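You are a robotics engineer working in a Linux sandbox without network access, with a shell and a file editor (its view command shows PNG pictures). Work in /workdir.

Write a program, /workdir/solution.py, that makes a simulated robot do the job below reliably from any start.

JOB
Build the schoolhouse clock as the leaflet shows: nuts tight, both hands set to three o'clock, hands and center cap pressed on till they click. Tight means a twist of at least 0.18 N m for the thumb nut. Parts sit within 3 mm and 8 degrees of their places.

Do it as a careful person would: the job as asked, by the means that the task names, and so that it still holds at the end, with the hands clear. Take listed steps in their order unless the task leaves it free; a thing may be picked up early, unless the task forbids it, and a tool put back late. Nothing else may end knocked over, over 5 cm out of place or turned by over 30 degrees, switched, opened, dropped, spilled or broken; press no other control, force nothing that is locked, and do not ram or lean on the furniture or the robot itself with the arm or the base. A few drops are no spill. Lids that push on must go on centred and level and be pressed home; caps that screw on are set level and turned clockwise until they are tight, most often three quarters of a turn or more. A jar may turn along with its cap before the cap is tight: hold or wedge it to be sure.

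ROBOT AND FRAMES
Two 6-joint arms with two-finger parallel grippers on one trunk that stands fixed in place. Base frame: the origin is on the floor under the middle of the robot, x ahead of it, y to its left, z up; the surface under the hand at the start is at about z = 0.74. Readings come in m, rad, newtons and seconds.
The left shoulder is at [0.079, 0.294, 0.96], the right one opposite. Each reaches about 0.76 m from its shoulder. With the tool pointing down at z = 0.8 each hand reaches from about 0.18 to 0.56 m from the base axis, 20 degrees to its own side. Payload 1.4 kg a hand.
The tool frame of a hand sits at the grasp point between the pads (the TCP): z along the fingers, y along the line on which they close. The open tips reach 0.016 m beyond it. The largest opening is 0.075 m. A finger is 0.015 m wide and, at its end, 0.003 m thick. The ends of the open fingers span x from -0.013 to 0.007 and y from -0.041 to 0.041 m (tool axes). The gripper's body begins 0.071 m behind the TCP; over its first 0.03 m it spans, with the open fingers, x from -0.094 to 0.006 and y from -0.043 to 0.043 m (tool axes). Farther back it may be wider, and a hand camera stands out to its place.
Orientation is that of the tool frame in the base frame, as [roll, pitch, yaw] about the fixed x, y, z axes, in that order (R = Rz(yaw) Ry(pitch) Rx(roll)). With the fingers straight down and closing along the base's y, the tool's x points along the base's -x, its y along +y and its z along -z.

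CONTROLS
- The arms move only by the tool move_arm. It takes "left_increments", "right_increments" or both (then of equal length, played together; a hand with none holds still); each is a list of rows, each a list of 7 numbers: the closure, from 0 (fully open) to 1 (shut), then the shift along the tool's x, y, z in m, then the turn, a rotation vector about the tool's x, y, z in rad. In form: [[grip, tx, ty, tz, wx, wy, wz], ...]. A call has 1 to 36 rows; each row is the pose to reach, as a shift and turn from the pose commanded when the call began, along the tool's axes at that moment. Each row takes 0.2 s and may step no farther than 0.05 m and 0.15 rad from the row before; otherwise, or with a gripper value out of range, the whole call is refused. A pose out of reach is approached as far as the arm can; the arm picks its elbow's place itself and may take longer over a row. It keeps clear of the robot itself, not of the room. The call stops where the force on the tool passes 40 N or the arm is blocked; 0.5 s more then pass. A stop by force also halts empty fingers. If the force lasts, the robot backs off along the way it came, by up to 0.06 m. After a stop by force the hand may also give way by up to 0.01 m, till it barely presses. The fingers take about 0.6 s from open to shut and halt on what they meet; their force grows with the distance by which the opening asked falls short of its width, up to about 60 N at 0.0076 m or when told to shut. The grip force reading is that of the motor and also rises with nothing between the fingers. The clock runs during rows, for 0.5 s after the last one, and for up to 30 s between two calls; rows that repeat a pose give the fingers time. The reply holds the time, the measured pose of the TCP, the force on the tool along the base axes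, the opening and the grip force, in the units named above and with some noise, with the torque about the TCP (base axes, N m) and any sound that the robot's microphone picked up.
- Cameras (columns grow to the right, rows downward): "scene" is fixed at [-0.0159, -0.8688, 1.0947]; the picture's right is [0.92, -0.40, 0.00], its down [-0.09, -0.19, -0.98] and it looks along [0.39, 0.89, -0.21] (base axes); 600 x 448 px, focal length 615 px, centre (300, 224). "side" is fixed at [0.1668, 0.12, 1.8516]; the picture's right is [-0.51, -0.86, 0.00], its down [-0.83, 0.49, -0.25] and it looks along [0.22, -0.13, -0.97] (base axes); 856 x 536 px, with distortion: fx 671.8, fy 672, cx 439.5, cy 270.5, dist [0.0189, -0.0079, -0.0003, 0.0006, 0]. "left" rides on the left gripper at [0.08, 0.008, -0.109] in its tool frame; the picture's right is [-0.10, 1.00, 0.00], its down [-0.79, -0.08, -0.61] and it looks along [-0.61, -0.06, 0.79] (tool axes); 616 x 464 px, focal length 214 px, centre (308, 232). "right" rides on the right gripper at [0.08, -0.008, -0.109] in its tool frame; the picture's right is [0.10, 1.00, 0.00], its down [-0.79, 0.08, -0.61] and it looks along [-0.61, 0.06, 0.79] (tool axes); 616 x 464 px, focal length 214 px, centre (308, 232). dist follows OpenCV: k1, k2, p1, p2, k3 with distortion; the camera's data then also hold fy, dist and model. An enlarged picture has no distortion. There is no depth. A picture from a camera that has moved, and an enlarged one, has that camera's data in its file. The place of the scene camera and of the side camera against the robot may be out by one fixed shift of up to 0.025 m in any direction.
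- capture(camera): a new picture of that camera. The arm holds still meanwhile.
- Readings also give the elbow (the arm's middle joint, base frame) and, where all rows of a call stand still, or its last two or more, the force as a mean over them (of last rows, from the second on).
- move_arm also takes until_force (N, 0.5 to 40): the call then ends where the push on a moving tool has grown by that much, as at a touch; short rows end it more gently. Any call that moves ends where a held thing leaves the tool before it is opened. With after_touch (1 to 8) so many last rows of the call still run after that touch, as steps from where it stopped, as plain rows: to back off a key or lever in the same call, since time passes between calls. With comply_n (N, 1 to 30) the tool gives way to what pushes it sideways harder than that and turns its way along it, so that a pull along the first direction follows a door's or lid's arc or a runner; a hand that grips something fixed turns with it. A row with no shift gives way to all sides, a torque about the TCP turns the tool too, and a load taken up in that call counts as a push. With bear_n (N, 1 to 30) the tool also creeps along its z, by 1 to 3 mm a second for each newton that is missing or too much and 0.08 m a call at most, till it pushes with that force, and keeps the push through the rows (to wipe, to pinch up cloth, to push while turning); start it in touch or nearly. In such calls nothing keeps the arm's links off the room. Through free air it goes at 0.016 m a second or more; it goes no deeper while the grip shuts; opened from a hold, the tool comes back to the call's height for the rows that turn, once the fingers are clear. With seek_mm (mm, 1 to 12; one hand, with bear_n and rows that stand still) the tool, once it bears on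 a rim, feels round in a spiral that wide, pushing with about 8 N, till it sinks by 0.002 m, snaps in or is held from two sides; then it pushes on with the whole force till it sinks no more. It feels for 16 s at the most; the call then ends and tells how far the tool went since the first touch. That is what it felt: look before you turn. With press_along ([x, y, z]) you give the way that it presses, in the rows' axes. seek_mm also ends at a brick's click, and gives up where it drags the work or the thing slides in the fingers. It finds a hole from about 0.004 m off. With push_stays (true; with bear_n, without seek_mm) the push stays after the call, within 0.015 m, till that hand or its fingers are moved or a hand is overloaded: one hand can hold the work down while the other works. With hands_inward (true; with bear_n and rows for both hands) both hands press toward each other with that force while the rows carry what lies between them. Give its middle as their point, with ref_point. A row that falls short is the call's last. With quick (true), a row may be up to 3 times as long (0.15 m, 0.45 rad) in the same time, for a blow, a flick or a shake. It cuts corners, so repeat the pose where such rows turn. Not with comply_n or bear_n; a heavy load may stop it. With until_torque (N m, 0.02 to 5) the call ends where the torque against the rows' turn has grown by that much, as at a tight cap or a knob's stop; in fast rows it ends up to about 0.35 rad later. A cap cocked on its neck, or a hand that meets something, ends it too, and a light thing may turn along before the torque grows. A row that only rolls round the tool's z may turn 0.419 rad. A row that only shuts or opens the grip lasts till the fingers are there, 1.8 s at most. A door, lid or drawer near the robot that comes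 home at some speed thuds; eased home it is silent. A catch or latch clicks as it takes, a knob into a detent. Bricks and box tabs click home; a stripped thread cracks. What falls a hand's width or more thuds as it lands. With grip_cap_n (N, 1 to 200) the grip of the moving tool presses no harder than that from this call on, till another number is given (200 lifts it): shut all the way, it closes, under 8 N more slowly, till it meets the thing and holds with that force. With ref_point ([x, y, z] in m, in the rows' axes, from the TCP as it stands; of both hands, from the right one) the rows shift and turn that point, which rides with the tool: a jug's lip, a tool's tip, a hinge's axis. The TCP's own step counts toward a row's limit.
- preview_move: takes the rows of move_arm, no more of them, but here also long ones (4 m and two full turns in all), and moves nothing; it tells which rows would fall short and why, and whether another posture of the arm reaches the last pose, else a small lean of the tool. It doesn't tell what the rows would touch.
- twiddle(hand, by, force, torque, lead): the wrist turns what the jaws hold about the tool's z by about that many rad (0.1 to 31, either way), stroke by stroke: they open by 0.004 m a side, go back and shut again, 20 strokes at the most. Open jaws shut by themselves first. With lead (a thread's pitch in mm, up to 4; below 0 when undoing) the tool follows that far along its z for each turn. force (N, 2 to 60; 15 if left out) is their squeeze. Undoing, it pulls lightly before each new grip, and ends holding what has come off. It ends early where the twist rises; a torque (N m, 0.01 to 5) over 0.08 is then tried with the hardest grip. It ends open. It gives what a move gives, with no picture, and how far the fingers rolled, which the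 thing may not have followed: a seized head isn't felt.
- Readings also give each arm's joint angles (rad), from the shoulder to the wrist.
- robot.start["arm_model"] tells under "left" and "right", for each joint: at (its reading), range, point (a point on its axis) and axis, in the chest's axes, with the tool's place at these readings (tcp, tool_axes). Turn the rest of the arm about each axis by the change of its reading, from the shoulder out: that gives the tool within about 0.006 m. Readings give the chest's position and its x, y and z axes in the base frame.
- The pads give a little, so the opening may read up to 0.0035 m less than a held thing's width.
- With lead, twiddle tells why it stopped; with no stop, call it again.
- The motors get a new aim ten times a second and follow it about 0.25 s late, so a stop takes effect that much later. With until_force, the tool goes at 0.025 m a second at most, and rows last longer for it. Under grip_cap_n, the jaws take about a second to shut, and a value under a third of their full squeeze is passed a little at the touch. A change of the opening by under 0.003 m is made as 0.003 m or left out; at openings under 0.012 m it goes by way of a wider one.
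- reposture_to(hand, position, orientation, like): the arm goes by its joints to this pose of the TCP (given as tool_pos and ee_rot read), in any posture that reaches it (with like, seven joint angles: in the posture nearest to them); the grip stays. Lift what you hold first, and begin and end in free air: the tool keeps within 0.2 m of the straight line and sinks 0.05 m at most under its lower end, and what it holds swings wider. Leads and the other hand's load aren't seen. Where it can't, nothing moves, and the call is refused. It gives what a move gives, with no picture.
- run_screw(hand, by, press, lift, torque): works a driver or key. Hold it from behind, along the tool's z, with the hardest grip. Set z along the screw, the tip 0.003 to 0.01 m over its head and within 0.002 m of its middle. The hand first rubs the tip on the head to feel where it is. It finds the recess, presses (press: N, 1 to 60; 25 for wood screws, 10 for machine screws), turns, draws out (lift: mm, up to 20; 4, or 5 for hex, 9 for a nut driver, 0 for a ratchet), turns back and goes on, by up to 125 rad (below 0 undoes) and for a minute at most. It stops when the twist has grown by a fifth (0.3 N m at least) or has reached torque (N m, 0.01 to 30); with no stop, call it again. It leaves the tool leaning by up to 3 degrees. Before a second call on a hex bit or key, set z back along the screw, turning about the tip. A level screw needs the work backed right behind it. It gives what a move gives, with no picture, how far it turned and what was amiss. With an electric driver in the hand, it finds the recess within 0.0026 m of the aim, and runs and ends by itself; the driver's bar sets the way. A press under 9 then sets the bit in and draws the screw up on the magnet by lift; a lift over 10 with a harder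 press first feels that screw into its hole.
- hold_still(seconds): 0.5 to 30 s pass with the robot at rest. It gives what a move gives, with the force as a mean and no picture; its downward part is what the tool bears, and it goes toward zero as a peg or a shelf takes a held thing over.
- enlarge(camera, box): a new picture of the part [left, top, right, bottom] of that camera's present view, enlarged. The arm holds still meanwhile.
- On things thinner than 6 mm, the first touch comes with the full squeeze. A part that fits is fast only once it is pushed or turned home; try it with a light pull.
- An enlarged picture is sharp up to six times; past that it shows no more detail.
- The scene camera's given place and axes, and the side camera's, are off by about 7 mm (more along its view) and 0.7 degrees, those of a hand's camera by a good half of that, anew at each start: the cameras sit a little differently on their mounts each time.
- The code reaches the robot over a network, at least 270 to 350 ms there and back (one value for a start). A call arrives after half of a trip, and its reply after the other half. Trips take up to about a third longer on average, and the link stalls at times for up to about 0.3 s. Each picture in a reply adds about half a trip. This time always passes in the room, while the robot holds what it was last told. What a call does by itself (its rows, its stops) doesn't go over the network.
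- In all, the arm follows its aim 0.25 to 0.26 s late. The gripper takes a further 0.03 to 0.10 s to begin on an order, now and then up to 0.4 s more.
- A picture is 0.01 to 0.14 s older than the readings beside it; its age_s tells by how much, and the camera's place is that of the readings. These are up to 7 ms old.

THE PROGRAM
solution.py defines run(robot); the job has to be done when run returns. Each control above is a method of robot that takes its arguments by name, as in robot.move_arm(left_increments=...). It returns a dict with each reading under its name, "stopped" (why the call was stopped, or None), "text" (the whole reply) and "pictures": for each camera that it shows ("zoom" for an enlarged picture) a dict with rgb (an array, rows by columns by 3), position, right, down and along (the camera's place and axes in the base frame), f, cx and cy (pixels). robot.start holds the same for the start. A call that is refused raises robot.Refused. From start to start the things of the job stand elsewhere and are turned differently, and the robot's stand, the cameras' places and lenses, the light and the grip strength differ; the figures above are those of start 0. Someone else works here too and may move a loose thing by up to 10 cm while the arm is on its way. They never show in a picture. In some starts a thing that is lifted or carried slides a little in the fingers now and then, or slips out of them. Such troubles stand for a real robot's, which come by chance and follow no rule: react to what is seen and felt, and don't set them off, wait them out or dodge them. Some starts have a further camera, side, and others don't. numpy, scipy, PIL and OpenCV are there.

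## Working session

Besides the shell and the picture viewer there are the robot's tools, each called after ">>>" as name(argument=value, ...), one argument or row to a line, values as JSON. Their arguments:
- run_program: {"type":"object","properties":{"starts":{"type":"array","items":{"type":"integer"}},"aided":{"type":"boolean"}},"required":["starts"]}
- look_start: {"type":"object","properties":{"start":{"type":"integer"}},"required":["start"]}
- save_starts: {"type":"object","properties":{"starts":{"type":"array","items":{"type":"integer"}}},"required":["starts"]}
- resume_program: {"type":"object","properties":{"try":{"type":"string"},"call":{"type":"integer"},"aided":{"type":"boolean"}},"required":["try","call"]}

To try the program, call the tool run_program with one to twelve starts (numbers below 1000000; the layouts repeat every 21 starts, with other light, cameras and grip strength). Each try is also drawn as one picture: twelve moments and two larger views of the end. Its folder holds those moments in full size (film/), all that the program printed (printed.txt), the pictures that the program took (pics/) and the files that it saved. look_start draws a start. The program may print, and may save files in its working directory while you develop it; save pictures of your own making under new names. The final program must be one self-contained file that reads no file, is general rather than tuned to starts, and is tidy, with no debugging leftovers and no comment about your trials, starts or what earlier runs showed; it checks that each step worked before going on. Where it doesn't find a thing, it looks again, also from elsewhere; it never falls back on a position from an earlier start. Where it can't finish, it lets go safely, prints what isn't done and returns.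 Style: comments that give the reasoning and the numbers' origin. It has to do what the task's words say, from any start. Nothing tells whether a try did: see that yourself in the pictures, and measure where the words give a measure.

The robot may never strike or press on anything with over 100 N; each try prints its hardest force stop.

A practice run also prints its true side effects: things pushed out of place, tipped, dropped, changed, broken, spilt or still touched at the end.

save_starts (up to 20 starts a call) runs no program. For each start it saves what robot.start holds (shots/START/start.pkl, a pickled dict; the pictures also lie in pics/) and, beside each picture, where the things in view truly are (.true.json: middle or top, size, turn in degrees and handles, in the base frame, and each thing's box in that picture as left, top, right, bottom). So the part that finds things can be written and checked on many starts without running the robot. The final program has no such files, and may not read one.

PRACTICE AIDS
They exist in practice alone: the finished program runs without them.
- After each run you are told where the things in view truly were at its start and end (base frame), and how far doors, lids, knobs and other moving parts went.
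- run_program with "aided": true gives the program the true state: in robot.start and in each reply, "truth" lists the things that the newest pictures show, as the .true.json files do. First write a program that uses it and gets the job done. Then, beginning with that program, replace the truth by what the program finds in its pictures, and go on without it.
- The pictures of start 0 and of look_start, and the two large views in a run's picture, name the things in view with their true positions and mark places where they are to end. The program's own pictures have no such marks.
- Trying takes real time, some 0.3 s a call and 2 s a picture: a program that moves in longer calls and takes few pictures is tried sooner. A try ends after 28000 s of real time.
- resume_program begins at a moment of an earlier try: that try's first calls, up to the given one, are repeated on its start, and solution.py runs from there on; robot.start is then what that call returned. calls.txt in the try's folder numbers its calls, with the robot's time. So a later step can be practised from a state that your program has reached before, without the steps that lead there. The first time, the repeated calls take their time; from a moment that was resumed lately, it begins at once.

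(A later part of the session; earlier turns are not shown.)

```bash
cd /workdir && cat src/c_vision.py src/d_arm.py
```

```text
# ------------------------------------------------------------------ vision
# Hue, its tolerance (degrees), and the ranges of saturation and value of each
# material.  They are wide because every picture has its own exposure and cast.
MATERIALS = {
    "yellow": (52, 17, 0.50, 1.1, 50, 300), "green": (116, 50, 0.30, 1.1, 20, 300),
    "blue": (225, 18, 0.42, 1.1, 30, 300), "red": (358, 14, 0.40, 1.1, 45, 300),
    "wood": (37, 16, 0.18, 0.68, 60, 300), "post": (23, 9, 0.42, 0.85, 40, 235),
    "steel": (0, 999, -1, 0.30, 40, 300), "white": (0, 999, -1, 0.22, 130, 300),
    "roof": (222, 30, 0.18, 0.60, 35, 165), "dark": (0, 999, -1, 0.45, -20, 135),
}


def ramp(x, width):
    return np.clip(0.5 + x / width, 0, 1)


def likeness(material, rgb, bright=None):
    """How much (0..1) pixels look like a material; dark is relative to bright."""
    hsv = cv2.cvtColor(np.ascontiguousarray(rgb, np.float32), cv2.COLOR_RGB2HSV)
    h, s, v = hsv[..., 0], hsv[..., 1], hsv[..., 2]
    hue, tolerance, s0, s1, v0, v1 = MATERIALS[material]
    if material == "dark":
        s = s * v / (v + 15)               # noise must not pass for colour
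    like = (ramp(tolerance - np.abs((h - hue + 180) % 360 - 180), 6) * ramp(s - s0, 0.12)
            * ramp(s1 - s, 0.12) * ramp(v - v0, 20) * ramp(v1 - v, 30))
    if material == "dark":
        bright = np.percentile(v, 75) if bright is None else bright
        like = like * ramp(0.66 - v / np.maximum(bright, 70), 0.15)
    return like


def tints(rgb):
    """Logarithms of blue over red, of green over both, and of green; shade keeps the first two."""
    red, green, blue = np.log(cv2.GaussianBlur(np.float32(rgb), (0, 0), 1.3) + 4).transpose(2, 0, 1)
    return blue - red, green - (blue + red) / 2, green


def white_balance(rgb):
    """Gains that make the table, which fills most of this picture, a neutral grey."""
    tint, cast, level = tints(rgb)
    grey = (np.abs(tint) < 0.45) & (np.abs(cast) < 0.15) & (level > 4.4)
    if grey.mean() < 0.1:
        return np.ones(3, np.float32)
    tint, cast = np.percentile(tint[grey], 65) - 0.03, np.median(cast[grey]) - 0.015
    return np.exp([tint / 2 + cast / 3, -2 * cast / 3, cast / 3 - tint / 2], dtype=np.float32)


def hull(uv):
    return cv2.convexHull(uv.astype(np.float32), returnPoints=False)[:, 0]


def paint(image, uv, value):
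    corners = np.round(np.clip(uv[hull(uv)], -2e4, 2e4) * 16).astype(np.int32)
    cv2.fillConvexPoly(image, corners, value, 8, 4)


class View:
    """A picture, the camera's pose, and the pixels that the hand hides."""

    def __init__(self, rgb, f, centre, T):
        self.rgb, self.f, self.centre, self.T = rgb, f, np.asarray(centre, float), T
        self.height, self.width = rgb.shape[:2]
        self.hidden = np.zeros(rgb.shape[:2], np.uint8)

    def pixels(self, points):
        C = (np.asarray(points) - self.T[:3, 3]) @ self.T[:3, :3]
        return self.f * C[..., :2] / np.maximum(C[..., 2:], 1e-3) + self.centre

    def on_plane(self, uv, z):
        """The points at height z that these pixels look at."""
        uv = (np.asarray(uv, float) - self.centre) / self.f
        ray = np.concatenate([uv, np.ones(uv.shape[:-1] + (1,))], -1) @ self.T[:3, :3].T
        return self.T[:3, 3] + ray * (z - self.T[2, 3]) / np.minimum(ray[..., 2:], -1e-3)

    def inside(self, uv, border=0):
        return ((uv >= border) & (uv <= (self.width - 1 - border,
                                         self.height - 1 - border))).all(-1)

    def labels(self, shape, T):
        """For each pixel, 1 + the index of the piece that is seen there."""
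        image = np.zeros((self.height, self.width), np.uint8)
        for k, (piece, _) in enumerate(shape):
            paint(image, self.pixels(apply(T, piece)), k + 1)
        return image

    def hide(self, shape, T):
        """Mask what the shape covers, and 0.7 mm round it at the fingertips."""
        size = 2 * int(2 + 0.005 * self.f) + 1
        self.hidden |= cv2.dilate(self.labels(shape, T), np.ones((size, size))) > 0

    def vivid(self):
        """With stronger colours, since small things are washed out by the blur."""
        top = self.rgb.max(2, keepdims=True)
        view = View(np.maximum(top - 1.4 * (top - self.rgb), 0), self.f, self.centre, self.T)
        view.hidden = self.hidden
        return view

    def window(self, low, high, size):
        """The part between two pixel corners, scaled to about size pixels."""
        x0, y0 = np.clip(low, 0, (self.width - 8, self.height - 8)).astype(int)
        x1, y1 = np.clip(high, (x0 + 8, y0 + 8), (self.width, self.height)).astype(int)
        scale = min(1.0, size / max(x1 - x0, y1 - y0))
        rgb = cv2.resize(self.rgb[y0:y1, x0:x1], None, fx=scale, fy=scale,
                         interpolation=cv2.INTER_AREA)
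        view = View(rgb, self.f * scale, (self.centre - (x0, y0) + 0.5) * scale - 0.5, self.T)
        view.hidden = cv2.resize(self.hidden[y0:y1, x0:x1], rgb.shape[1::-1],
                                 interpolation=cv2.INTER_NEAREST)
        return view


def outline(view, shape, T, spacing=5.0):
    """Visible points where one material of the shape borders on another.

    Gives the points (shape frame), their outward normals in the picture, and
    their materials.
    """
    points, normals, index = [], [], []
    for k, (piece, material) in enumerate(shape):
        uv = view.pixels(apply(T, piece))
        a = hull(uv)
        b = np.roll(a, -1)
        side = uv[b] - uv[a]
        length = norm(side, axis=1) + 1e-9
        run = np.r_[0, np.cumsum(length)]
        if material == "unseen" or run[-1] > 2e4:
            continue
        s = np.arange(spacing / 2, run[-1], spacing)
        e = np.searchsorted(run, s) - 1
        t = ((s - run[e]) / length[e])[:, None]
        points.append(piece[a[e]] * (1 - t) + piece[b[e]] * t)
        normals.append(np.c_[side[e, 1], -side[e, 0]] / length[e, None])
        index.append(np.full(len(s), k + 1))
    if not points:
        return np.zeros((0, 3)), np.zeros((0, 2)), np.zeros(0, str)
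    points, normals, index = (np.concatenate(x) for x in (points, normals, index))
    uv = view.pixels(apply(T, points))
    keep = view.inside(uv, 4)
    points, normals, index, uv = points[keep], normals[keep], index[keep], uv[keep]

    def beside(image, distance):
        u, v = np.round(uv + distance * normals).astype(int).T
        return image[v, u]

    labels = view.labels(shape, T)
    materials = np.array([""] + [material for _, material in shape])
    outer = beside(labels, 2.5)
    keep = ((beside(labels, -1.5) == index) & (outer < index)
            & (materials[outer] != materials[index]) & (beside(view.hidden, 0) == 0))
    return points[keep], normals[keep], materials[index[keep]]


def find_edges(view, uv, normals, materials, reach):
    """Along each normal, the offset (px) at which its material ends."""
    s = np.arange(-reach - 5, reach + 6.0)
    profile = 0
    for sideways in (-1, 0, 1):
        q = (uv + sideways * normals[:, ::-1] * (-1, 1))[:, None] + s[:, None] * normals[:, None]
        profile = profile + cv2.remap(view.rgb, q.astype(np.float32), None, cv2.INTER_LINEAR,
                                      borderMode=cv2.BORDER_REPLICATE) / 3
    gradient = np.gradient(profile, axis=1)
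    slope = norm(gradient, axis=2)
    drop = np.zeros(slope.shape)
    for material in set(materials):
        rows = materials == material
        like = likeness(material, profile[rows], profile[rows].max((1, 2))[:, None])
        drop[rows] = sum(np.roll(like, k, 1) - np.roll(like, -k, 1) for k in (2, 3)) / 2
    peak = (slope >= np.roll(slope, 1, 1)) & (slope > np.roll(slope, -1, 1))
    score = np.maximum(drop, 0) * slope / (slope + 12) * (peak & (np.abs(s) <= reach))
    rows = np.arange(len(uv))
    k = np.argmax(score * np.exp(-0.7 * (s / reach) ** 2), 1)
    found = score[rows, k] > 0.08
    # The centroid of the gradient's peak places the edge to a tenth of a pixel.
    k, near = np.clip(k, 2, len(s) - 3), np.arange(-2, 3)
    weight = np.stack([(gradient[rows, k + j] * gradient[rows, k]).sum(1) for j in near], 1)
    weight = np.maximum(weight - 0.25 * slope[rows, k, None] ** 2, 0)
    return s[k] + weight @ near / (weight.sum(1) + 1e-9), found


def fit(view, shape, T, sigma, reaches=(16, 8, 4, 3)):
    """Move the shape until its outline lies on the edges in the picture.

    sigma is how far the pose may differ from T, along and about its own axes;
    reaches say how far (px) edges are sought in each round.  Gives the pose
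    and the share of the outline that was matched.
    """
    prior, stiffness = T, np.diag(1 / np.asarray(sigma, float) ** 2)
    for reach in reaches:
        points, normals, materials = outline(view, shape, T)
        if len(points) < 10:
            return T, 0.0
        uv = view.pixels(apply(T, points))
        offset, found = find_edges(view, uv, normals, materials, reach)
        if found.sum() < 10:
            return T, 0.0
        edges = (uv + offset[:, None] * normals)[found]
        points, normals = points[found], normals[found]
        for step in range(6):
            local = inv(view.T) @ T
            C = apply(local, points)
            errors = ((view.pixels(apply(T, points)) - edges) * normals).sum(1)
            g = np.c_[normals, -(normals * C[:, :2]).sum(1) / C[:, 2]] * view.f / C[:, 2:]
            g = g @ local[:3, :3]
            jacobian = np.c_[g, np.cross(points, g)]
            # Wrong edges lose their weight as the scale shrinks to a pixel.
            weight = (1 + (errors / max(1.0, reach / 2 * 0.6 ** step)) ** 2) ** -2
            pull = jacobian.T @ (weight * errors) + stiffness @ twist(inv(prior) @ T)
            T = T @ untwist(-np.linalg.solve((jacobian.T * weight) @ jacobian + stiffness, pull))
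    matched = np.abs(errors) < np.maximum(1.5, 0.3 * MM * view.f / C[:, 2])
    return T, float(matched.sum() / len(found))


def corners(shape, T):
    return apply(T, np.vstack([piece for piece, _ in shape]))


def match(view, shape, T, search, turns=(0.0,), plane=None):
    """Slide the shape's silhouette over the picture, by up to search (m).

    The shape stays in the plane with this normal (its own xy plane if None).
    Gives the best pose and its score: 1 where each material fills its place
    and ends there, 0 where nothing is seen, below 0 on bare table.
    """
    uv = view.pixels(np.vstack([corners(shape, T @ spin(a)) for a in turns[::4]]))
    middle = corners(shape, T).mean(0)
    pad = search * view.f / max(apply(inv(view.T), middle)[2], 0.05) + 0.1 * np.ptp(uv, axis=0)
    size = min(260, 56 * (np.ptp(uv, axis=0) + 2 * pad).max() / np.ptp(uv, axis=0).max())
    part = view.window(uv.min(0) - pad, uv.max(0) + pad, size)
    reach = int(pad.max() * part.f / view.f) + 1
    materials = np.array([""] + [material for _, material in shape])
    evidence = {m: cv2.copyMakeBorder((2 * likeness(m, part.rgb) - 1) * (part.hidden == 0),
                                      *[reach] * 4, cv2.BORDER_CONSTANT, value=0)
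                for m in set(materials) - {"", "unseen", "steel"}}
    best = (-np.inf, T, None)
    for angle in turns:
        seen, total, area = materials[part.labels(shape, T @ spin(angle))], 0, 1
        for material, image in evidence.items():
            inside = (seen == material).astype(np.float32)
            stencil = 2 * inside - cv2.dilate(inside, np.ones((7, 7)))
            total = total + cv2.matchTemplate(image.astype(np.float32), stencil, cv2.TM_CCORR)
            area += np.abs(stencil).sum()
        _, score, _, at = cv2.minMaxLoc(total / area)
        if score > best[0]:
            best = (score, T @ spin(angle), np.array(at) - reach)
    score, T, moved_by = best
    normal = T[:3, 2] if plane is None else plane
    ray = part.T[:3, :3] @ np.r_[(part.pixels(middle) + moved_by - part.centre) / part.f, 1]
    point = part.T[:3, 3] + ray * ((middle - part.T[:3, 3]) @ normal) / (ray @ normal)
    return shift(*(point - middle)) @ T, score


# --------------------------------------------------------------------- arm

TABLE = 0.74
# Friction makes each joint trail its aim by this much (rad), as small moves to
# and fro show; the shoulder's grows by 0.028 for each metre of the hand's lever.
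SLACK = np.array([5, 4, 8, 6.5, 3.5, 6.5]) * 1e-3
# N m per rad by which a joint is held off its aim, from pushes on the table.
STIFFNESS = np.array([80, 80, 80, 10, 10, 10])
# What the motors' readings miss: six joint offsets (rad), then the bending
# (rad per m of lever under the hand's weight) of joints two to five.
FLAWS = np.array([0, -0.02, 0, 0, 0, 0, 0.025, 0.01, 0.12, 0.06])
FLAWS_SIGMA = np.array([0.015, 0.02, 0.03, 0.04, 0.04, 0.05, 0.03, 0.05, 0.06, 0.08])
HAND_CENTRE = np.array([-0.04, 0, -0.12])
FULL_OPENING = 0.075
HOME = (0.16, 0, 0.26)     # radius, tilt and height of a waiting hand


def camera_pose(picture):
    axes = np.array([picture["right"], picture["down"], picture["along"]], float).T
    return pose(Rotation.from_matrix(axes).as_matrix(), picture["position"])


def view_of(picture, T):
    return View(np.asarray(picture["rgb"], np.float32), picture["f"],
                (picture["cx"] - 0.5, picture["cy"] - 0.5), T)


def between(A, B, step=0.03, turn=0.12):
    """Evenly spaced poses on the straight way from A (left out) to B."""
    way = twist(inv(A) @ B)
    n = max(1, int(np.ceil(max(norm(way[:3]) / step, norm(way[3:]) / turn))))
    return [A @ untwist(way * k / n) for k in range(1, n + 1)]


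class Arm:
    """One arm.  Poses passed in are true ones; aims and readings are the motors'."""

    def __init__(self, robot, side):
        self.robot, self.side = robot, side
        self.base = np.array([0.06, 0.3 if side == "left" else -0.3, 0.96])
        self.partner = None        # the other arm
        self.home = outlook(self, 0.35, *HOME)      # where it waits
        self.flaws = FLAWS.copy()
        self.sag = np.zeros(6)     # by how much the joints rest short of their aim here
        self.opening = FULL_OPENING
        self.load = None           # the part in the fingers
        self.held = None           # its pose in the tool frame
        self.grasp = None          # the tool's pose on it, as that was planned
        self.snaps = 0             # how many clicks have been heard
        self.astray = False        # after a stop, the robot's aim is not known exactly
        self.note(robot.start)
        self.aim = self.reading
        self.mount = inv(self.reading) @ camera_pose(robot.start["pictures"][side])
        self.balance = white_balance(robot.start["pictures"][side]["rgb"])

    def call(self, control, **arguments):
        try:
            reply = getattr(self.robot, control)(**arguments)
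        except self.robot.Refused as refusal:
            raise Trouble(f"{control} was refused: {refusal}") from refusal
        self.snaps += "snap" in reply["text"]
        return reply

    def note(self, reply):
        self.reply = reply
        self.reading = pose(Rotation.from_euler("xyz", reply[self.side + "_ee_rot"]).as_matrix(),
                            reply[self.side + "_tool_pos"])
        self.width = reply[self.side + "_gripper_width"]

    def joints(self, T):
        return inverse(self.base, T)[0]

    def joint_room(self, T):
        """How far (rad) the joints are from their ends at true pose(s) T."""
        q = self.joints(T) - self.flaws[:6]
        return np.minimum(q - LOWEST, HIGHEST - q).min(-1)

    def azimuth(self, point):
        return np.arctan2(point[1] - self.base[1], point[0] - self.base[0])

    def levers(self, q):
        """How far (m) the hand's weight hangs out from joints two to five."""
        elbow = q[1] + q[2] - np.pi / 2
        pitch = elbow + q[3] - np.pi / 2
        hand = (apply(forward(self.base, q), HAND_CENTRE) - self.base) @ about(2, q[0])
        joints = np.cumsum([0.02, UPPER_ARM * np.sin(q[1]), (about(1, elbow) @ FOREARM)[0]])
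        return np.r_[hand[0] - joints, -hand[1] * np.cos(pitch)]

    def errors(self, q, flaws):
        return flaws[:6] + np.r_[0, flaws[6:] * self.levers(q), 0]

    def actual(self, reading):
        q = self.joints(reading)
        return forward(self.base, q + self.errors(q, self.flaws))

    def nominal(self, T):
        """What the motors read when the tool truly is at T."""
        q = true = self.joints(T)
        for _ in range(3):
            q = true - self.errors(q, self.flaws)
        return forward(self.base, q)

    @property
    def tool(self):
        return self.actual(self.reading)

    def play(self, aims, opening=None, **options):
        """Run through the aims, in as few calls as the limits on rows allow."""
        if opening is not None:
            self.opening = opening
        grip = float(np.clip(1 - self.opening / FULL_OPENING, 0, 1))
        turn = 0.40 if options.get("quick") else 0.14
        steps = []
        for T in aims:
            steps += between(steps[-1] if steps else self.aim, T, 0.045, turn)
        while steps:
            rows = [np.zeros(6)]
            for T in steps[:36]:
                row = twist(inv(self.aim) @ T)
                if norm(row[3:] - rows[-1][3:]) > np.pi:         # past half a turn
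                    row[3:] *= 1 - 2 * np.pi / norm(row[3:])
                if norm(row[3:] - rows[-1][3:]) > 1.06 * turn or norm(row[3:]) > 4.2:
                    break
                rows.append(row)
            steps = steps[len(rows) - 1:]
            self.note(self.call("move_arm", **options, **{
                self.side + "_increments": [[grip, *map(float, row)] for row in rows[1:]]}))
            record("play", self, options, rows[1:])  #dev
            short = re.search(r"out of reach[^\n]*?row (\d+)", self.reply["text"])
            if self.reply["stopped"]:      # the robot then aims both arms where they are
                for arm in (self, self.partner):
                    arm.note(self.reply)
                    arm.aim, arm.astray = arm.reading, True
                raise Trouble(f"the {self.side} arm was stopped: {self.reply['stopped']}")
            self.aim = self.aim @ untwist(rows[int(short.group(1)) - 1 if short else -1])
            if short:
                self.astray = True
                raise Trouble(f"the {self.side} arm fell short")

    def reset_aim(self):
        """Rows are steps from the robot's last aim; this is the one call that sets it outright."""
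        self.aim = self.reading
        self.note(self.call(
            "reposture_to", hand=self.side, position=self.reply[self.side + "_tool_pos"],
            orientation=self.reply[self.side + "_ee_rot"], like=self.reply[self.side + "_joint angles"]))
        self.astray = False

    def route(self, stops, pace=1.0):
        """Aims by way of these poses: evenly by the joints, the height on straight lines."""
        aims = [self.aim]
        for B in map(self.nominal, stops):
            A = aims[-1]
            a, b = self.joints(A), self.joints(B)
            n = 2 + int(max(norm(B[:3, 3] - A[:3, 3]) / 0.03, norm(b - a) / 0.12) / pace)
            for t in (1 - np.cos(np.arange(1, n + 1) * np.pi / n)) / 2:
                T = forward(self.base, a + t * (b - a))
                T[2, 3] = A[2, 3] + t * (B[2, 3] - A[2, 3])
                aims.append(forward(self.base, np.clip(self.joints(T), LOWEST + 0.01, HIGHEST - 0.01)))
        return aims[1:]

    def travel(self, stops, opening=None, pace=1.0):
        """Go through free air by way of these poses."""
        self.play(self.route(stops, pace), opening)
        self.sag = np.zeros(6)
        if norm((self.aim - self.reading)[:3, 3]) > 0.035:      # it trails by 0.02 at most
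            self.astray = True
            raise Trouble(f"the {self.side} arm did not arrive")

    def bend(self, q, push):
        """How far beyond q the joints must aim to push down with this force."""
        z = [forward(self.base, q + d)[2, 3] for d in np.eye(7, 6) * 1e-5]
        return -push * (np.array(z[:6]) - z[6]) / 1e-5 / STIFFNESS

    def follow(self, poses, opening=None, push=0.0, **options):
        """Run through true poses, each joint led by its slack so that none lags.

        push (N, one for all poses or one each) is kept up after the last pose.
        """
        q = np.array([self.joints(self.nominal(T)) for T in poses])
        q = q + [self.bend(a, n) for a, n in zip(q, np.broadcast_to(push, len(q)))]
        steps = np.diff(q, axis=0, prepend=[self.joints(self.reading)])
        slack = SLACK + (0, 0.028 * self.levers(q[-1])[0], 0, 0, 0, 0)
        lead = slack * np.tanh(steps / (0.3 * max(0.1, 1 / len(q)) * slack))
        self.play([forward(self.base, a + self.sag) for a in np.vstack([q + lead, q[-1:]])],
                  opening, **options)

    def glide(self, T, step=0.01):
        """Go straight to T."""
        self.follow(between(self.tool, T, step))

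    def settle(self, T, step=0.01):
        """Glide through free air; half of the miss is taken for sag, the rest for chance."""
        self.glide(T, step)
        self.sag = self.sag + 0.5 * (self.joints(self.nominal(T)) - self.joints(self.reading))

    def ease(self):
        """Stop pushing."""
        self.play(between(self.aim, self.reading, 0.012))

    def above(self, T, height):
        """The pose this much over T, drawn in or leaning where the arm needs that."""
        T = shift(z=height) @ T
        while inverse(self.base, T)[1] < 0.012:
            T = shift(*about(2, self.azimuth(T[:3, 3])) @ (-0.003, 0, 0)) @ T
        q = self.joints(T)
        q[3] = min(q[3], HIGHEST[3] + self.flaws[3] - 0.07)
        return forward(self.base, q)

    def rise(self, height):
        self.glide(self.above(self.tool, height), 0.012)

    def holds(self, part):
        return abs(self.width - GRIPS[part.name][0] * MM) < 0.005

    def tool_for(self, T):
        """The tool pose that brings the load to T; a round one need not be turned for it."""
        if self.load is None or self.load.name in ROUND:
            T = T @ spin(yaw_of(self.grasp @ self.held))
        return T @ inv(self.held)

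    def set_fingers(self, opening):
        self.play([self.aim], opening)

    def look(self, points=None, margin=1.25):
        """A picture of the hand's camera, enlarged round the points if any are given."""
        T = self.tool @ self.mount
        if points is None:
            reply, name = self.call("capture", camera=self.side), self.side
        else:
            whole = view_of(self.robot.start["pictures"][self.side], T)
            size = np.array([whole.width, whole.height])
            uv = whole.pixels(points)
            half = size / 2 * np.clip((np.ptp(uv, axis=0) / size).max() * margin, 1 / 6, 1)
            middle = np.clip((uv.min(0) + uv.max(0)) / 2, half, size - half)
            box = [int(x) for x in np.r_[middle - half, middle + half]]
            reply, name = self.call("enlarge", camera=self.side, box=box), "zoom"
        view = view_of(reply["pictures"][name], T)
        view.rgb = view.rgb * self.balance
        view.hide(finger_shape(self.width), self.tool)
        return view
```

```bash
cd /workdir && cat src/e_sight.py src/f_room.py
```

```text
# --------------------------------------------------------------- measuring
# For each part: the material to look for, the number of turns to try in the
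# first match, and its teeth.
LOOKS = {
    "back": ("wood", 24, 0), "dial": ("red", 24, 0),
    "minute gear": ("yellow", 1, 10), "double gear": ("green", 1, 30),
    "hour gear": ("blue", 1, 32), "nut": ("dark", 1, 0),
    "hour hand": ("red", 24, 0), "minute hand": ("blue", 36, 0), "cap": ("yellow", 1, 0),
}
LARGE = ("back", "dial")
REACH = 0.80       # nothing farther from both shoulders can belong to the job


def find_mount(arm):
    """Place the camera against the open fingers, which it always sees; True if done."""
    fingers = finger_shape(arm.width)
    view = arm.look(apply(arm.tool, [(x, y, z) for x in (-0.02, 0.01) for y in (-0.045, 0.045)
                                     for z in (-0.012, TIP_Z)]), 1.25)
    view.hidden[:] = 0
    results = []
    # The given place is least sure along the line of sight.
    for depth in (0, -8, 8):
        T = shift(*view.T[:3, 2] * depth * MM) @ arm.tool
        T, _ = match(view, fingers, T, 0.012, plane=view.T[:3, 2])
        results.append(fit(view, fingers, T, [4 * MM] * 3 + [0.007] * 3, (30, 16, 8, 4, 3)))
    T, share = max(results, key=lambda result: result[1])
    snap("fingers", view, (fingers, T))  #dev
    log("mount", [round(r[1], 2) for r in results], mm(inv(arm.tool) @ T))  #dev
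    if share > 0.8:
        arm.mount = inv(T) @ view.T
    return share > 0.8


def blobs(view, name, level=TABLE):
    """Places where a patch of the part's colour and about its size is seen."""
    shape, material = SHAPES[name], LOOKS[name][0]
    is_material = np.array([False] + [m == material for _, m in shape])
    points = corners(shape, np.eye(4))
    mask = (likeness(material, view.rgb) > 0.5) & (view.hidden == 0)
    _, _, stats, centres = cv2.connectedComponentsWithStats(mask.astype(np.uint8))
    for area, uv in zip(stats[1:, cv2.CC_STAT_AREA], centres[1:]):
        if area < 8:
            continue
        T = shift(*view.on_plane(uv, level + 0.3 * points[:, 2].max())[:2], level)
        if np.hypot(T[0, 3] - 0.06, abs(T[1, 3]) - 0.3) > REACH:
            continue
        box = np.ptp(view.pixels(apply(T, points)), axis=0).prod()
        if 0.03 * box < area < 1.6 * box:
            if 0.35 < area / max(is_material[view.labels(shape, T)].sum(), 1) < 1.75:
                yield T


def place_in(view, name, T, search, sigma, turns=None, shape=None):
    """A part's pose from one picture and a guess; also how well it fits (0..1).

    The guess may be off by search (m) and by these turns (any turn if None).
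    """
    _, steps, teeth = LOOKS[name]
    shape, large = shape or SHAPES[name], name in LARGE
    guesses = [T]
    if turns is None and steps > 1:
        T, score = match(view, shape, T, search, np.arange(steps) * 2 * np.pi / steps)
        if score < 0:
            return T, 0.0
        # A house looks much the same after a quarter turn, so all four are fitted.
        guesses = [T @ spin(k * np.pi / 2) for k in range(4 if large else 1)]
        search, turns = (0.03 if large else 0), (0, -0.1, 0.1)
    results = []
    for T in guesses:
        if search > 5 * MM:
            T, _ = match(view, shape, T, search, turns or (0,))
        T, score = match(view, shape, T, 4 * MM)
        if score < 0.05:
            results.append((T, 0.0))
            continue
        reaches = (30, 20, 12, 8, 4, 3) if large else (12, 8, 4, 3)
        results += [fit(view, shape, T @ spin(k * np.pi / 2 / max(teeth, 1)), sigma, reaches)
                    for k in range(4 if teeth else 1)]
    return max(results, key=lambda result: result[1])


class Calibration:
    """Learns the arms' flaws from how one thing that lies flat on the table looks.

    Every picture tells the camera's height and lean, and since the thing stays
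    where it is, two pictures also tell the rest.
    """

    def __init__(self, arms):
        self.arms = arms
        self.sightings = []

    def add(self, arm, T):
        """T is the pose that the arm has just measured; gives it corrected."""
        seen = inv(arm.tool @ arm.mount) @ T
        self.sightings.append((self.arms.index(arm), arm.joints(arm.reading), seen))
        flaws = least_squares(self.misfit, np.concatenate([a.flaws for a in self.arms]),
                              loss="soft_l1", f_scale=3.0, x_scale=np.tile(FLAWS_SIGMA, 2),
                              max_nfev=20).x
        for a, own in zip(self.arms, flaws.reshape(2, -1)):
            a.flaws = own
        return arm.tool @ arm.mount @ seen

    def misfit(self, flaws):
        flaws, rows = flaws.reshape(2, -1), []
        for k, q, seen in self.sightings:
            arm = self.arms[k]
            T = forward(arm.base, q + arm.errors(q, flaws[k])) @ arm.mount @ seen
            rows.append([T[2, 3] - TABLE, T[0, 2], T[1, 2], T[0, 3], T[1, 3], yaw_of(T)])
        rows = np.array(rows)
        rows[:, 3:] = wrap(rows[:, 3:] - rows[0, 3:])
        rows[:, 3:] -= rows[:, 3:].mean(0)
        return np.r_[((flaws - FLAWS) / FLAWS_SIGMA).ravel(),
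                     (rows / (MM, 0.005, 0.005, MM, MM, 0.005)).ravel()]


def lookout(arm, point, roll=0.0, tilt=0.0, distance=0.15):
    """A tool pose from which the point shows just before the fingertips.

    The tool leans further where the arm would not reach otherwise.
    """
    for tilt in np.arange(tilt, 1.0, 0.05):
        R = tool_axes(arm.azimuth(point), tilt) @ about(2, -roll)
        T = pose(R, np.asarray(point) - R @ (0.03, 0, distance))
        if inverse(arm.base, T)[1] > 0.03:
            break
    return T


def outlook(arm, inward, radius, tilt, height):
    """A tool pose high over the table, swung towards the robot's middle by inward."""
    azimuth = -np.sign(arm.base[1]) * inward
    return pose(tool_axes(azimuth, tilt), np.r_[arm.base[:2], TABLE + height]
                + about(2, azimuth) @ (radius, 0, 0))


# -------------------------------------------------------------------- room
# The table is mapped on a grid.  Nothing is known about things that are not
# of the kit, except that the bare table does not show where they stand.

CELL = 0.003
GRID_CORNER = np.array([-0.09, -0.72])
GRID = GRID_CORNER + CELL * np.indices((340, 480)).transpose(1, 2, 0)
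LEVELS = np.array([3, 8.5, 12, 16, 23, 31, 38, 47, 62, 80, 100, 130, 160, 200, 250]) * MM


def cell(points):
    index = np.round((np.asarray(points)[..., :2] - GRID_CORNER) / CELL).astype(int)
    index = np.clip(index, 0, np.array(GRID.shape[:2]) - 1)
    return index[..., 0], index[..., 1]


def distance_to(mask):
    return CELL * cv2.distanceTransform((~mask).astype(np.uint8), cv2.DIST_L2, 5).clip(0, 999)


def heights_of(pieces):
    """A map of how high above the table these convex pieces stand."""
    heights = np.zeros(GRID.shape[:2], np.float32)
    for piece in sorted(pieces, key=lambda piece: piece[:, 2].max()):
        paint(heights, ((piece[:, :2] - GRID_CORNER) / CELL)[:, ::-1], piece[:, 2].max() - TABLE)
    return heights


def bare_pixels(view, near):
    """Where the picture has the colour that the table has round a point.

    Shadows keep the ratios of the colours.  The table is bluer than the wall
    and the paper, so the bluer of the grey pixels give its tint.
    """
    tint, cast, green = tints(view.rgb)
    ground = view.on_plane(np.indices(tint.shape)[::-1].transpose(1, 2, 0), TABLE)
    grey = (np.abs(tint) < 0.35) & (np.abs(cast) < 0.12) & (green > 4.2) & (view.hidden == 0)
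    sample = grey & (norm(ground - near, axis=2) < 0.22)
    if sample.sum() < 1500:
        return None
    tint -= np.percentile(tint[sample], 65)
    return ((tint > -0.045) & (tint < 0.11) & (np.abs(cast - np.median(cast[sample])) < 0.06)
            & (green > np.median(green[sample]) - 0.65))


class Room:
    """The bare table, its near edge, the walls at its ends, and foreign things."""

    def __init__(self, views, kit, near):
        """kit lists (shape, pose) of the parts as they lay when the views were taken."""
        ground = np.dstack([GRID, np.full(GRID.shape[:2], TABLE)])
        votes = np.zeros((2,) + GRID.shape[:2])
        for view in views:
            bare = bare_pixels(view, near)
            if bare is None:
                continue
            uv = view.pixels(ground)
            u, v = np.clip(uv, 0, (view.width - 1, view.height - 1)).astype(int).transpose(2, 0, 1)
            covered = sum(view.labels(shape, T) > 0 for shape, T in kit)
            seen = view.inside(uv) & (view.hidden[v, u] == 0) & (covered[v, u] == 0)
            weight = seen / norm(ground - view.T[:3, 3], axis=2) ** 2
            votes += weight * bare[v, u], weight
        under_kit = heights_of([piece for shape, T in kit for piece, _ in moved(shape, T)]) > 0
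        bare = (votes[0] > 0.4 * votes[1]) | (distance_to(under_kit) < 0.012)
        # Specks of either kind are noise: the smallest thing here is 17 mm wide.
        bare = ndimage.binary_opening(ndimage.binary_closing(bare, iterations=2), iterations=4)
        regions, _ = ndimage.label(bare)
        self.bare = np.isin(regions, regions[under_kit & bare])

        # The near edge is the side, facing the robot, along which most table lies.
        points, best = GRID[self.bare], 0
        for angle in np.arange(-60, 61) * DEG:
            depth = points @ (np.cos(angle), np.sin(angle))
            edge = np.percentile(depth, 1)
            count = (depth < edge + 0.03).sum()
            if count > best:
                best, self.axes, self.edge = count, about(2, angle)[:2, :2], edge
        # Where the table ends to the left or right, a wall has to be expected.
        across = points @ self.axes[:, 1]
        self.ends = np.percentile(across, (0.3, 99.7))
        self.heights = self.foreign_heights()

    def foreign_heights(self):
        """A foreign thing may be taller the wider it is: the leaflet rises by 1.6 to 1."""
        foreign = ~self.bare & (GRID @ self.axes[:, 0] > self.edge + 0.015)
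        heights = foreign * np.clip(1.6 * distance_to(self.bare), 0.02, LEVELS[-1])
        # It is a tent, which keeps its height right up to its two ends.
        ridge, (i, j) = np.zeros((9, 9), np.uint8), np.round(4 * self.axes[:, 1]).astype(int)
        cv2.line(ridge, (4 - j, 4 - i), (4 + j, 4 + i), 1)
        for _ in range(10):
            heights = foreign * cv2.dilate(heights, ridge)
        return heights

    def surrounds(self, name, T):
        """Whether there is table round this place; the leaflet's drawings have none."""
        return self.bare[cell(apply(T, circle(2 * extent(name) / MM + 40, 0)))].mean() > 0.25

    def off_walls(self, points):
        across = points[..., :2] @ self.axes[:, 1]
        return np.minimum(across - self.ends[0], self.ends[1] - across)


def hand_balls(opening):
    """Centres (tool frame) and radii of balls that enclose a hand.

    The farther from the fingertips, the less sure is a ball's place, so 3 % of
    that distance are added to its radius.
    """
    half = opening / MM / 2
    balls = [(x, side * (half + y), z, radius)
             for xs, y, z, radius in (((-3.5, 4), 1.5, 13.5, 2.5), ((-10, 2), 2.5, 2, 4.5),
                                      ((-22, -10, 1), 4, -10, 6), ((-34, -17, -1), 8, -30, 8),
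                                      ((-80, -55, -30, -6), 12, -58, 13))
             for x in xs for side in (-1, 1)]
    balls += [(x, y, -85, 17) for x in (-78, -44, -9) for y in (-46, -15, 15, 46)]
    balls += [(x, y, -115, 21) for x in (25, 58, 88) for y in (-8, 8)]       # camera
    balls += [(-44, 0, -145, 50), (-44, 0, -195, 55), (-44, 0, -240, 52)]    # wrist
    balls = np.array(balls) * MM
    return balls[:, :3], balls[:, 3] + 0.03 * norm(balls[:, :3] - (0, 0, TIP_Z), axis=1)


def carried(T, points):
    """Points of the tool frame in the base frame, for an array of tool poses."""
    return points @ np.swapaxes(T[..., :3, :3], -1, -2) + T[..., None, :3, 3]


def off_platform(points):
    """Distance from the block that the arms stand on, with the robot's own margin."""
    return np.hypot(np.maximum(points[..., 0] - 0.15, 0), np.maximum(points[..., 2] - 0.895, 0))


class Obstacles:
    """The room, these convex pieces, and for each arm the rest of the robot."""

    def __init__(self, room, pieces, robot):
        self.room, self.robot = room, robot
        heights = np.maximum(room.heights, heights_of(pieces))
        self.maps = np.dstack([distance_to(heights > low) for low in np.r_[MM, LEVELS[:-1]]])

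    def distance(self, arm, points):
        above = np.maximum(points[..., 2:] - TABLE - LEVELS, 0)
        centres, radii = self.robot[arm]
        return np.minimum.reduce([
            np.hypot(self.maps[cell(points)], above).min(-1),
            off_platform(points), self.room.off_walls(points),
            (cdist(points.reshape(-1, 3), centres) - radii).min(1).reshape(points.shape[:-1])])

    def clearance(self, arm, T, opening):
        """Free room (m) round the hand at tool pose(s) T; only its tips may near the table."""
        centres, radii = hand_balls(opening)
        points = carried(T, centres)
        over_table = (points[..., 2] - TABLE - radii)[..., centres[:, 2] < -0.02].min(-1)
        return np.minimum((self.distance(arm, points) - radii).min(-1), over_table)
```

```bash
cd /workdir && cat src/g_bench.py
```

```text
# ------------------------------------------------------------------- bench

KIT = ("back", "dial", "minute gear", "double gear", "hour gear", "nut", "nut", "nut",
       "hour hand", "minute hand", "cap")
# Arguments of outlook().  The first three show the whole table, the others are
# for a second look.  All are swung inward, since a wall may be 50 mm beside a shoulder.
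OUTLOOKS = ((0.6, 0.26, 0.3, 0.24), (0.55, 0.42, 0.6, 0.22), (0.2, 0.24, 0.3, 0.26),
            (0.3, 0.36, 0.45, 0.2), (0.8, 0.34, 0.3, 0.17), (0.3, 0.22, 0, 0.17),
            (0.5, 0.5, 0.7, 0.18))
# Roll, tilt and distance of the views of the back that calibrate an arm.
POSTURES = ((0, 0.35, 0.28), (1.3, 0.25, 0.17), (-1.3, 0.25, 0.17), (0, 0, 0.12), (0.5, 0.7, 0.2))
# How far (m, rad) a pose may be from its guess: before calibration, and after.
UNSURE = (0.02, 0.02, 0.02, 0.06, 0.06, 0.15)
LYING = (0.01, 0.01, 0.002, 0.004, 0.004, 0.3)


def extent(name):
    return norm(corners(SHAPES[name], np.eye(4))[:, :2], axis=1).max()


def on_table(T):
    return pose(about(2, yaw_of(T)), (T[0, 3], T[1, 3], TABLE))


class Part:
    def __init__(self, name):
        self.name, self.shape = name, SHAPES[name]
        self.pose = None       # where it lies loose; None if not known, held or fitted
        self.origin = None     # where it lay before it was picked up
        self.seat = None       # once it is on the back, its pose there
        self.fast = False      # it has clicked, or is screwed tight
        self.done = False      # and it has been seen to sit right
        self.strokes = 0       # how often a nut has been turned


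class Bench:
    """The arms, and all that is known of what lies on the table."""

    def __init__(self, robot):
        self.arms = [Arm(robot, "left"), Arm(robot, "right")]
        self.arms[0].partner, self.arms[1].partner = self.arms[::-1]
        self.parts = [Part(name) for name in KIT]
        self.back, self.dial = self.parts[:2]
        self.room = None

    def placed(self):
        """Each part that is not in a hand or missing, with its pose."""
        return ([(part, part.pose) for part in self.parts if part.pose is not None]
                + [(part, self.back.pose @ part.seat) for part in self.parts
                   if part.seat is not None and self.back.pose is not None])

    # Getting about

    def obstacles(self, without=(), axis=None, resting=False):
        """All but the parts without and the pieces that stand on the vertical axis.

        resting supposes the other hand at rest, wherever it is now.
        """
        pieces = [piece for part, T in self.placed() if part not in without
                  for piece, _ in moved(part.shape, T)
                  if axis is None or norm(piece.mean(0)[:2] - axis[:2]) > 0.005]
        columns = [arm.base - (0, 0, down) for arm in self.arms for down in (0, 0.06)]
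        robot = {}
        for arm in self.arms:
            other = arm.partner
            # A plan must also leave room to come down under the waiting hand.
            poses = [other.home, shift(z=-0.05) @ other.home] if resting else [other.tool]
            centres, radii = hand_balls(other.opening)
            # The robot refuses to bring its arms closer than about 25 mm.
            robot[arm] = (np.vstack([apply(T, centres) for T in poses] + columns),
                          np.r_[np.tile(radii + 0.025, len(poses)), [0.06] * len(columns)])
        return Obstacles(self.room, pieces, robot)

    def go(self, arm, T, opening=None):
        """Travel to T by the lowest way that keeps clear of everything."""
        if self.room is None:
            return arm.travel([T], opening)
        obstacles, start, best = self.obstacles(), arm.tool, (-np.inf, None)
        widest = max(arm.width, opening or 0)
        load = np.zeros((1, 3)) if arm.load is None else corners(arm.load.shape, arm.held)[::3]

        def raised(T, height):
            lowest = apply(T, np.vstack([load, [(0, 0, TIP_Z)]]))[:, 2].min()
            return arm.above(T, max(TABLE + height - lowest, 0))

        def routes():
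            yield [T]
            # The wrist rolls on the way; where that hits something, at the end or the
            # start.  Failing that, the arm is drawn in by a quarter for its swing.
            for inward, roll, height in product(
                    (0, 0.25), (None, arm.joints(start)[5], arm.joints(T)[5]),
                    (0.04, 0.06, 0.085, 0.11, 0.15, 0.2)):
                A, B = swing = raised(start, height), raised(T, height)
                if roll is not None:
                    swing = [forward(arm.base, np.r_[arm.joints(P)[:5], roll]) for P in swing]
                swing = [raised(shift(*inward * (arm.base - P[:3, 3])[:2]) @ P, height)
                         for P in swing]
                yield [A, *(swing if inward or roll is not None else []), B, T]

        for stops in routes():
            poses = np.array([start] + [arm.actual(aim) for aim in arm.route(stops)])
            points = carried(poses, load)
            room = np.minimum.reduce([obstacles.clearance(arm, poses, widest),
                                      obstacles.distance(arm, points).min(1),
                                      points[..., 2].min(1) - TABLE])
            # In full flight the arm sags and cuts corners by up to 15 mm.
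            needed = np.minimum.reduce([
                room[end] - 0.002 + 0.4 * norm(poses[:, :3, 3] - poses[end, :3, 3], axis=1)
                for end in (0, -1)]).clip(max=0.02)
            touches = room.min() < min(room[0], room[-1], 0.004) - 0.002
            best = max(best, ((room - needed).min() - touches, stops), key=lambda option: option[0])
            if best[1] is stops: self.why = (arm, poses, room, needed, obstacles, widest, points)  #dev
            if best[0] >= 0:
                break
        log("go", arm.side, len(best[1] or ()), best[0] * 1e3, mm(T))  #dev
        if best[0] < -1 and T is not arm.home:
            raise Trouble("there is no clear way")
        arm.travel(best[1], opening, 1 if best[0] > -0.004 else 0.4)

    def rest(self, arm):
        if norm(arm.tool[:3, 3] - arm.home[:3, 3]) > 0.04:
            self.go(arm, arm.home)

    # Finding things

    def survey(self):
        """Calibrate both arms, find the parts and map the table."""
        for arm in self.arms:
            self.rest(arm)
        calibration, views = Calibration(self.arms), []
        for arm in self.arms:
            self.calibrate(arm, calibration)
            self.rest(arm)
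        for arm in self.arms:
            for T in [outlook(arm, *where) for where in OUTLOOKS[2::-1]] + [arm.home]:
                self.go(arm, T)
                views.append(self.spot(arm, self.parts, 0.75))
        for _ in range(2):
            self.search()
            self.room = Room(views, [(part.shape, T) for part, T in self.placed()],
                             self.back.pose[:3, 3])
            for part, T in self.placed():
                if not self.room.surrounds(part.name, T):
                    log("false", part.name, mm(T))  #dev
                    part.pose = None
        self.search()
        self.views = views  #dev
        self.spread_homes()

    def spread_homes(self):
        """Let each hand wait as far from the other as the walls allow."""
        for arm in self.arms:
            for inward in np.arange(0, 0.7, 0.05):
                arm.home = outlook(arm, inward, *HOME)
                if self.room.off_walls(apply(arm.home, hand_balls(FULL_OPENING)[0])).min() > 0.05:
                    break

    def calibrate(self, arm, calibration):
        """Look at the fingers, and at the back in five postures."""
        mounted, count = False, 0
        for where in OUTLOOKS:
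            self.go(arm, outlook(arm, *where))
            whole = arm.look()
            guesses = [place_in(whole, "back", T, 0.05, UNSURE) for T in blobs(whole, "back")]
            guess, share = max(guesses + [(None, 0)], key=lambda guess: guess[1])
            log("back?", share, len(guesses))  #dev
            if share > 0.6:
                break
        else:
            raise Trouble("the clock's back is nowhere to be seen")
        for roll, tilt, distance in POSTURES * 2:
            self.go(arm, lookout(arm, apply(guess, (0, 0.015, 0)), roll, tilt, distance))
            mounted = mounted or find_mount(arm)
            view = arm.look(corners(self.back.shape, guess), 1.5)
            T, share = place_in(view, "back", guess, 0.05, UNSURE, (0, -0.1, 0.1))
            snap("back", view, (self.back.shape, T))  #dev
            log("posture", share, mm(T))  #dev
            if share > 0.6:
                guess = self.back.pose = on_table(calibration.add(arm, T))
                count += 1
            if count >= len(POSTURES) and mounted:
                log("flaws", arm.flaws * 1e3, calibration.misfit(np.r_[self.arms[0].flaws, self.arms[1].flaws])[20:].std())  #dev
                return
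        raise Trouble(f"the {arm.side} hand's camera could not be calibrated")

    def missing(self, parts):
        return [part for part in parts if part.pose is None and part.seat is None
                and all(arm.load is not part for arm in self.arms)]

    def look(self, arm, points=None, margin=1.25):
        """A picture in which the arm's load and the other hand are masked."""
        view, other = arm.look(points, margin), arm.partner
        if arm.load:
            view.hide(arm.load.shape, arm.tool @ arm.held)
        # A hand that pushes is bent by some millimetres, so its fingers are taken wider.
        view.hide([piece for piece in finger_shape(other.width) + finger_shape(other.width + 0.012)
                   if apply(inv(view.T) @ other.tool, piece[0])[:, 2].min() > 0.02], other.tool)
        return view

    def spot(self, arm, parts, needed, whole=None):
        """From where the arm is, look for those of the parts that are missing."""
        whole = whole or self.look(arm)
        bare = bare_pixels(whole, whole.on_plane(whole.centre, TABLE))
        for name in dict.fromkeys(part.name for part in self.missing(parts)):
            missing = [part for part in self.missing(parts) if part.name == name]
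            shape, steps = self.clock_shape() if name == "back" else SHAPES[name], LOOKS[name][1]
            coarse = whole if name in LARGE + ("nut",) else whole.vivid()
            for T in blobs(coarse, "dial" if name == "back" and self.dial.seat is not None else name):
                if not missing or any(
                        norm(T[:2, 3] - at[:2, 3]) < (1.7 if part.name == name else 0.6)
                        * extent(part.name) for part, at in self.placed()):
                    continue
                # The leaflet shows the same parts, but without table round them.
                uv = whole.pixels(apply(T, circle(2 * extent(name) / MM + 16, 0)))
                u, v = uv[whole.inside(uv)].astype(int).T
                if (bare is not None and bare[v, u].sum() < 0.25 * len(uv)
                        or self.room and not self.room.surrounds(name, T)):
                    continue
                T, score = match(coarse, shape, T, 0.015 + 0.3 * extent(name),
                                 np.arange(steps) * 2 * np.pi / steps)
                if score > 0.1:
                    view = self.look(arm, corners(shape, T), 1.6)
                    T, share = place_in(view, name, T, 0.01, LYING, shape=shape)
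                    log("spot", name, score, share, mm(T))  #dev
                    snap("spot" + name, view, (shape, T))  #dev
                    if share > needed - 0.1 * (name in LARGE):
                        missing.pop(0).pose = on_table(T)
        return whole

    def search(self):
        """Look from many places, less strictly the second time, till no part is missing."""
        for needed in (0.75, 0.66):
            for arm in self.arms:
                for where in OUTLOOKS:
                    if not self.missing(self.parts):
                        return
                    self.rest(arm.partner)
                    self.go(arm, outlook(arm, *where))
                    self.spot(arm, self.parts, needed)
        if self.missing(self.parts):
            raise Trouble("not found: " + ", ".join(p.name for p in self.missing(self.parts)))

    def watch(self, arm, complain=True):
        """Make sure that no loose part in view has been moved."""
        whole, gone = self.look(arm), {}
        for part, T in self.placed():
            uv = whole.pixels(corners(part.shape, T))
            if part.seat is not None or part is self.back or not whole.inside(uv, 10).all():
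                continue
            u, v = uv.astype(int).T
            if (whole.hidden[v, u].mean() < 0.2 and np.ptp(uv, axis=0).min() > 10
                    and match(whole, part.shape, T, 0.012)[1] < 0.1):
                gone[part], part.pose = T, None
        self.spot(arm, list(gone), 0.75, whole)
        shifted = [part.name for part, T in gone.items()
                   if part.pose is not None and norm(part.pose[:2, 3] - T[:2, 3]) > 0.015]
        for part in self.missing(gone):
            log("unseen", part.name)  #dev
            part.pose = gone[part]         # it may merely stand behind another
        if shifted and complain:
            raise Trouble("moved meanwhile: " + ", ".join(shifted))

    # Measuring closely

    def clock_shape(self):
        """The back, or the dial once that is on it, with the other fitted parts masking it."""
        shape = self.back.shape
        if self.dial.seat is not None:
            shape = moved(self.dial.shape, self.dial.seat) + coloured(
                [piece for piece, _ in STUDS], "unseen")
        return shape + [(corners(part.shape, part.seat), "unseen") for part in self.parts[2:]
                        if part.seat is not None]

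    def see_clock(self, arm, search=0.015):
        """Measure the clock's pose; it is known to within search (m)."""
        shape, T = self.clock_shape(), flat(self.back.pose)
        view = self.look(arm, corners(shape, T), 1.2)
        if search > 5 * MM:
            T, _ = match(view, shape, T, search, (0, -0.07, 0.07))
        T, share = fit(view, shape, T, (0.005, 0.005, 0.002, 0.002, 0.002, 0.1),
                       (30, 20, 12, 8, 4, 3, 2))
        snap("clock", view, (shape, T))  #dev
        log("clock", share, mm(T))  #dev
        if share < 0.4:
            self.back.pose = None
            raise Trouble("the clock is not where it was")
        self.back.pose = T

    def measure(self, view, part, T, search, sigma):
        """A part's pose from an enlarged picture, and the share of it that fits."""
        shape = self.clock_shape() if part is self.back else part.shape
        turns = (0, -0.15, 0.15) if LOOKS[part.name][1] > 1 else (0,)
        # Mostly the guess is right to a few pixels, and then no search can mislead.
        best = fit(view, shape, T, sigma, (8, 4, 3))
        if best[1] < 0.9:
            best = max(best, place_in(view, part.name, T, search, sigma, turns, shape),
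                       key=lambda result: result[1])
        snap(part.name, view, (shape, best[0]))  #dev
        return best

    def locate(self, arm, part, search):
        """Measure the pose of a loose part under the hand."""
        view = arm.look(corners(part.shape, part.pose), 1.3 + 2 * search / extent(part.name))
        T, share = self.measure(view, part, part.pose, search, LYING)
        log("locate", part.name, share, mm(T), "moved", (T - part.pose)[:3, 3] * 1e3)  #dev
        if share < 0.55:
            part.pose = None
            raise Trouble(f"the {part.name} is not where it was")
        part.pose = flat(T)

    def see_load(self, arm):
        """Measure how the part sits in the fingers, where it may have slid or tipped."""
        part, guess = arm.load, arm.tool @ arm.held
        if not arm.holds(part):
            raise Trouble(f"the {part.name} is not in the fingers")
        view = arm.look(corners(part.shape, guess), 1.7)
        T, share = self.measure(view, part, guess, 0.006, (0.003,) * 3 + (0.002, 0.002, 0.2))
        if share < 0.85:
            tipped, better = self.measure(view, part, T, 0.004, (0.003,) * 3 + (0.1, 0.1, 0.2))
            log("  tipped?", share, better, mm(inv(guess) @ tipped))  #dev
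            if better > share + 0.1:
                T, share = tipped, better
        # A middling fit is noisy, so it has to beat the pose that was known before.
        before = fit(view, part.shape, guess, (1e-6,) * 6, (3,))[1]
        log("load", part.name, share, before, arm.width * 1e3, "change", mm(inv(guess) @ T), "in tool", (inv(arm.tool) @ T)[:3, 3] * 1e3)  #dev
        if share > np.clip(before + 0.08, 0.55, 0.9):
            arm.held = inv(arm.tool) @ T
```

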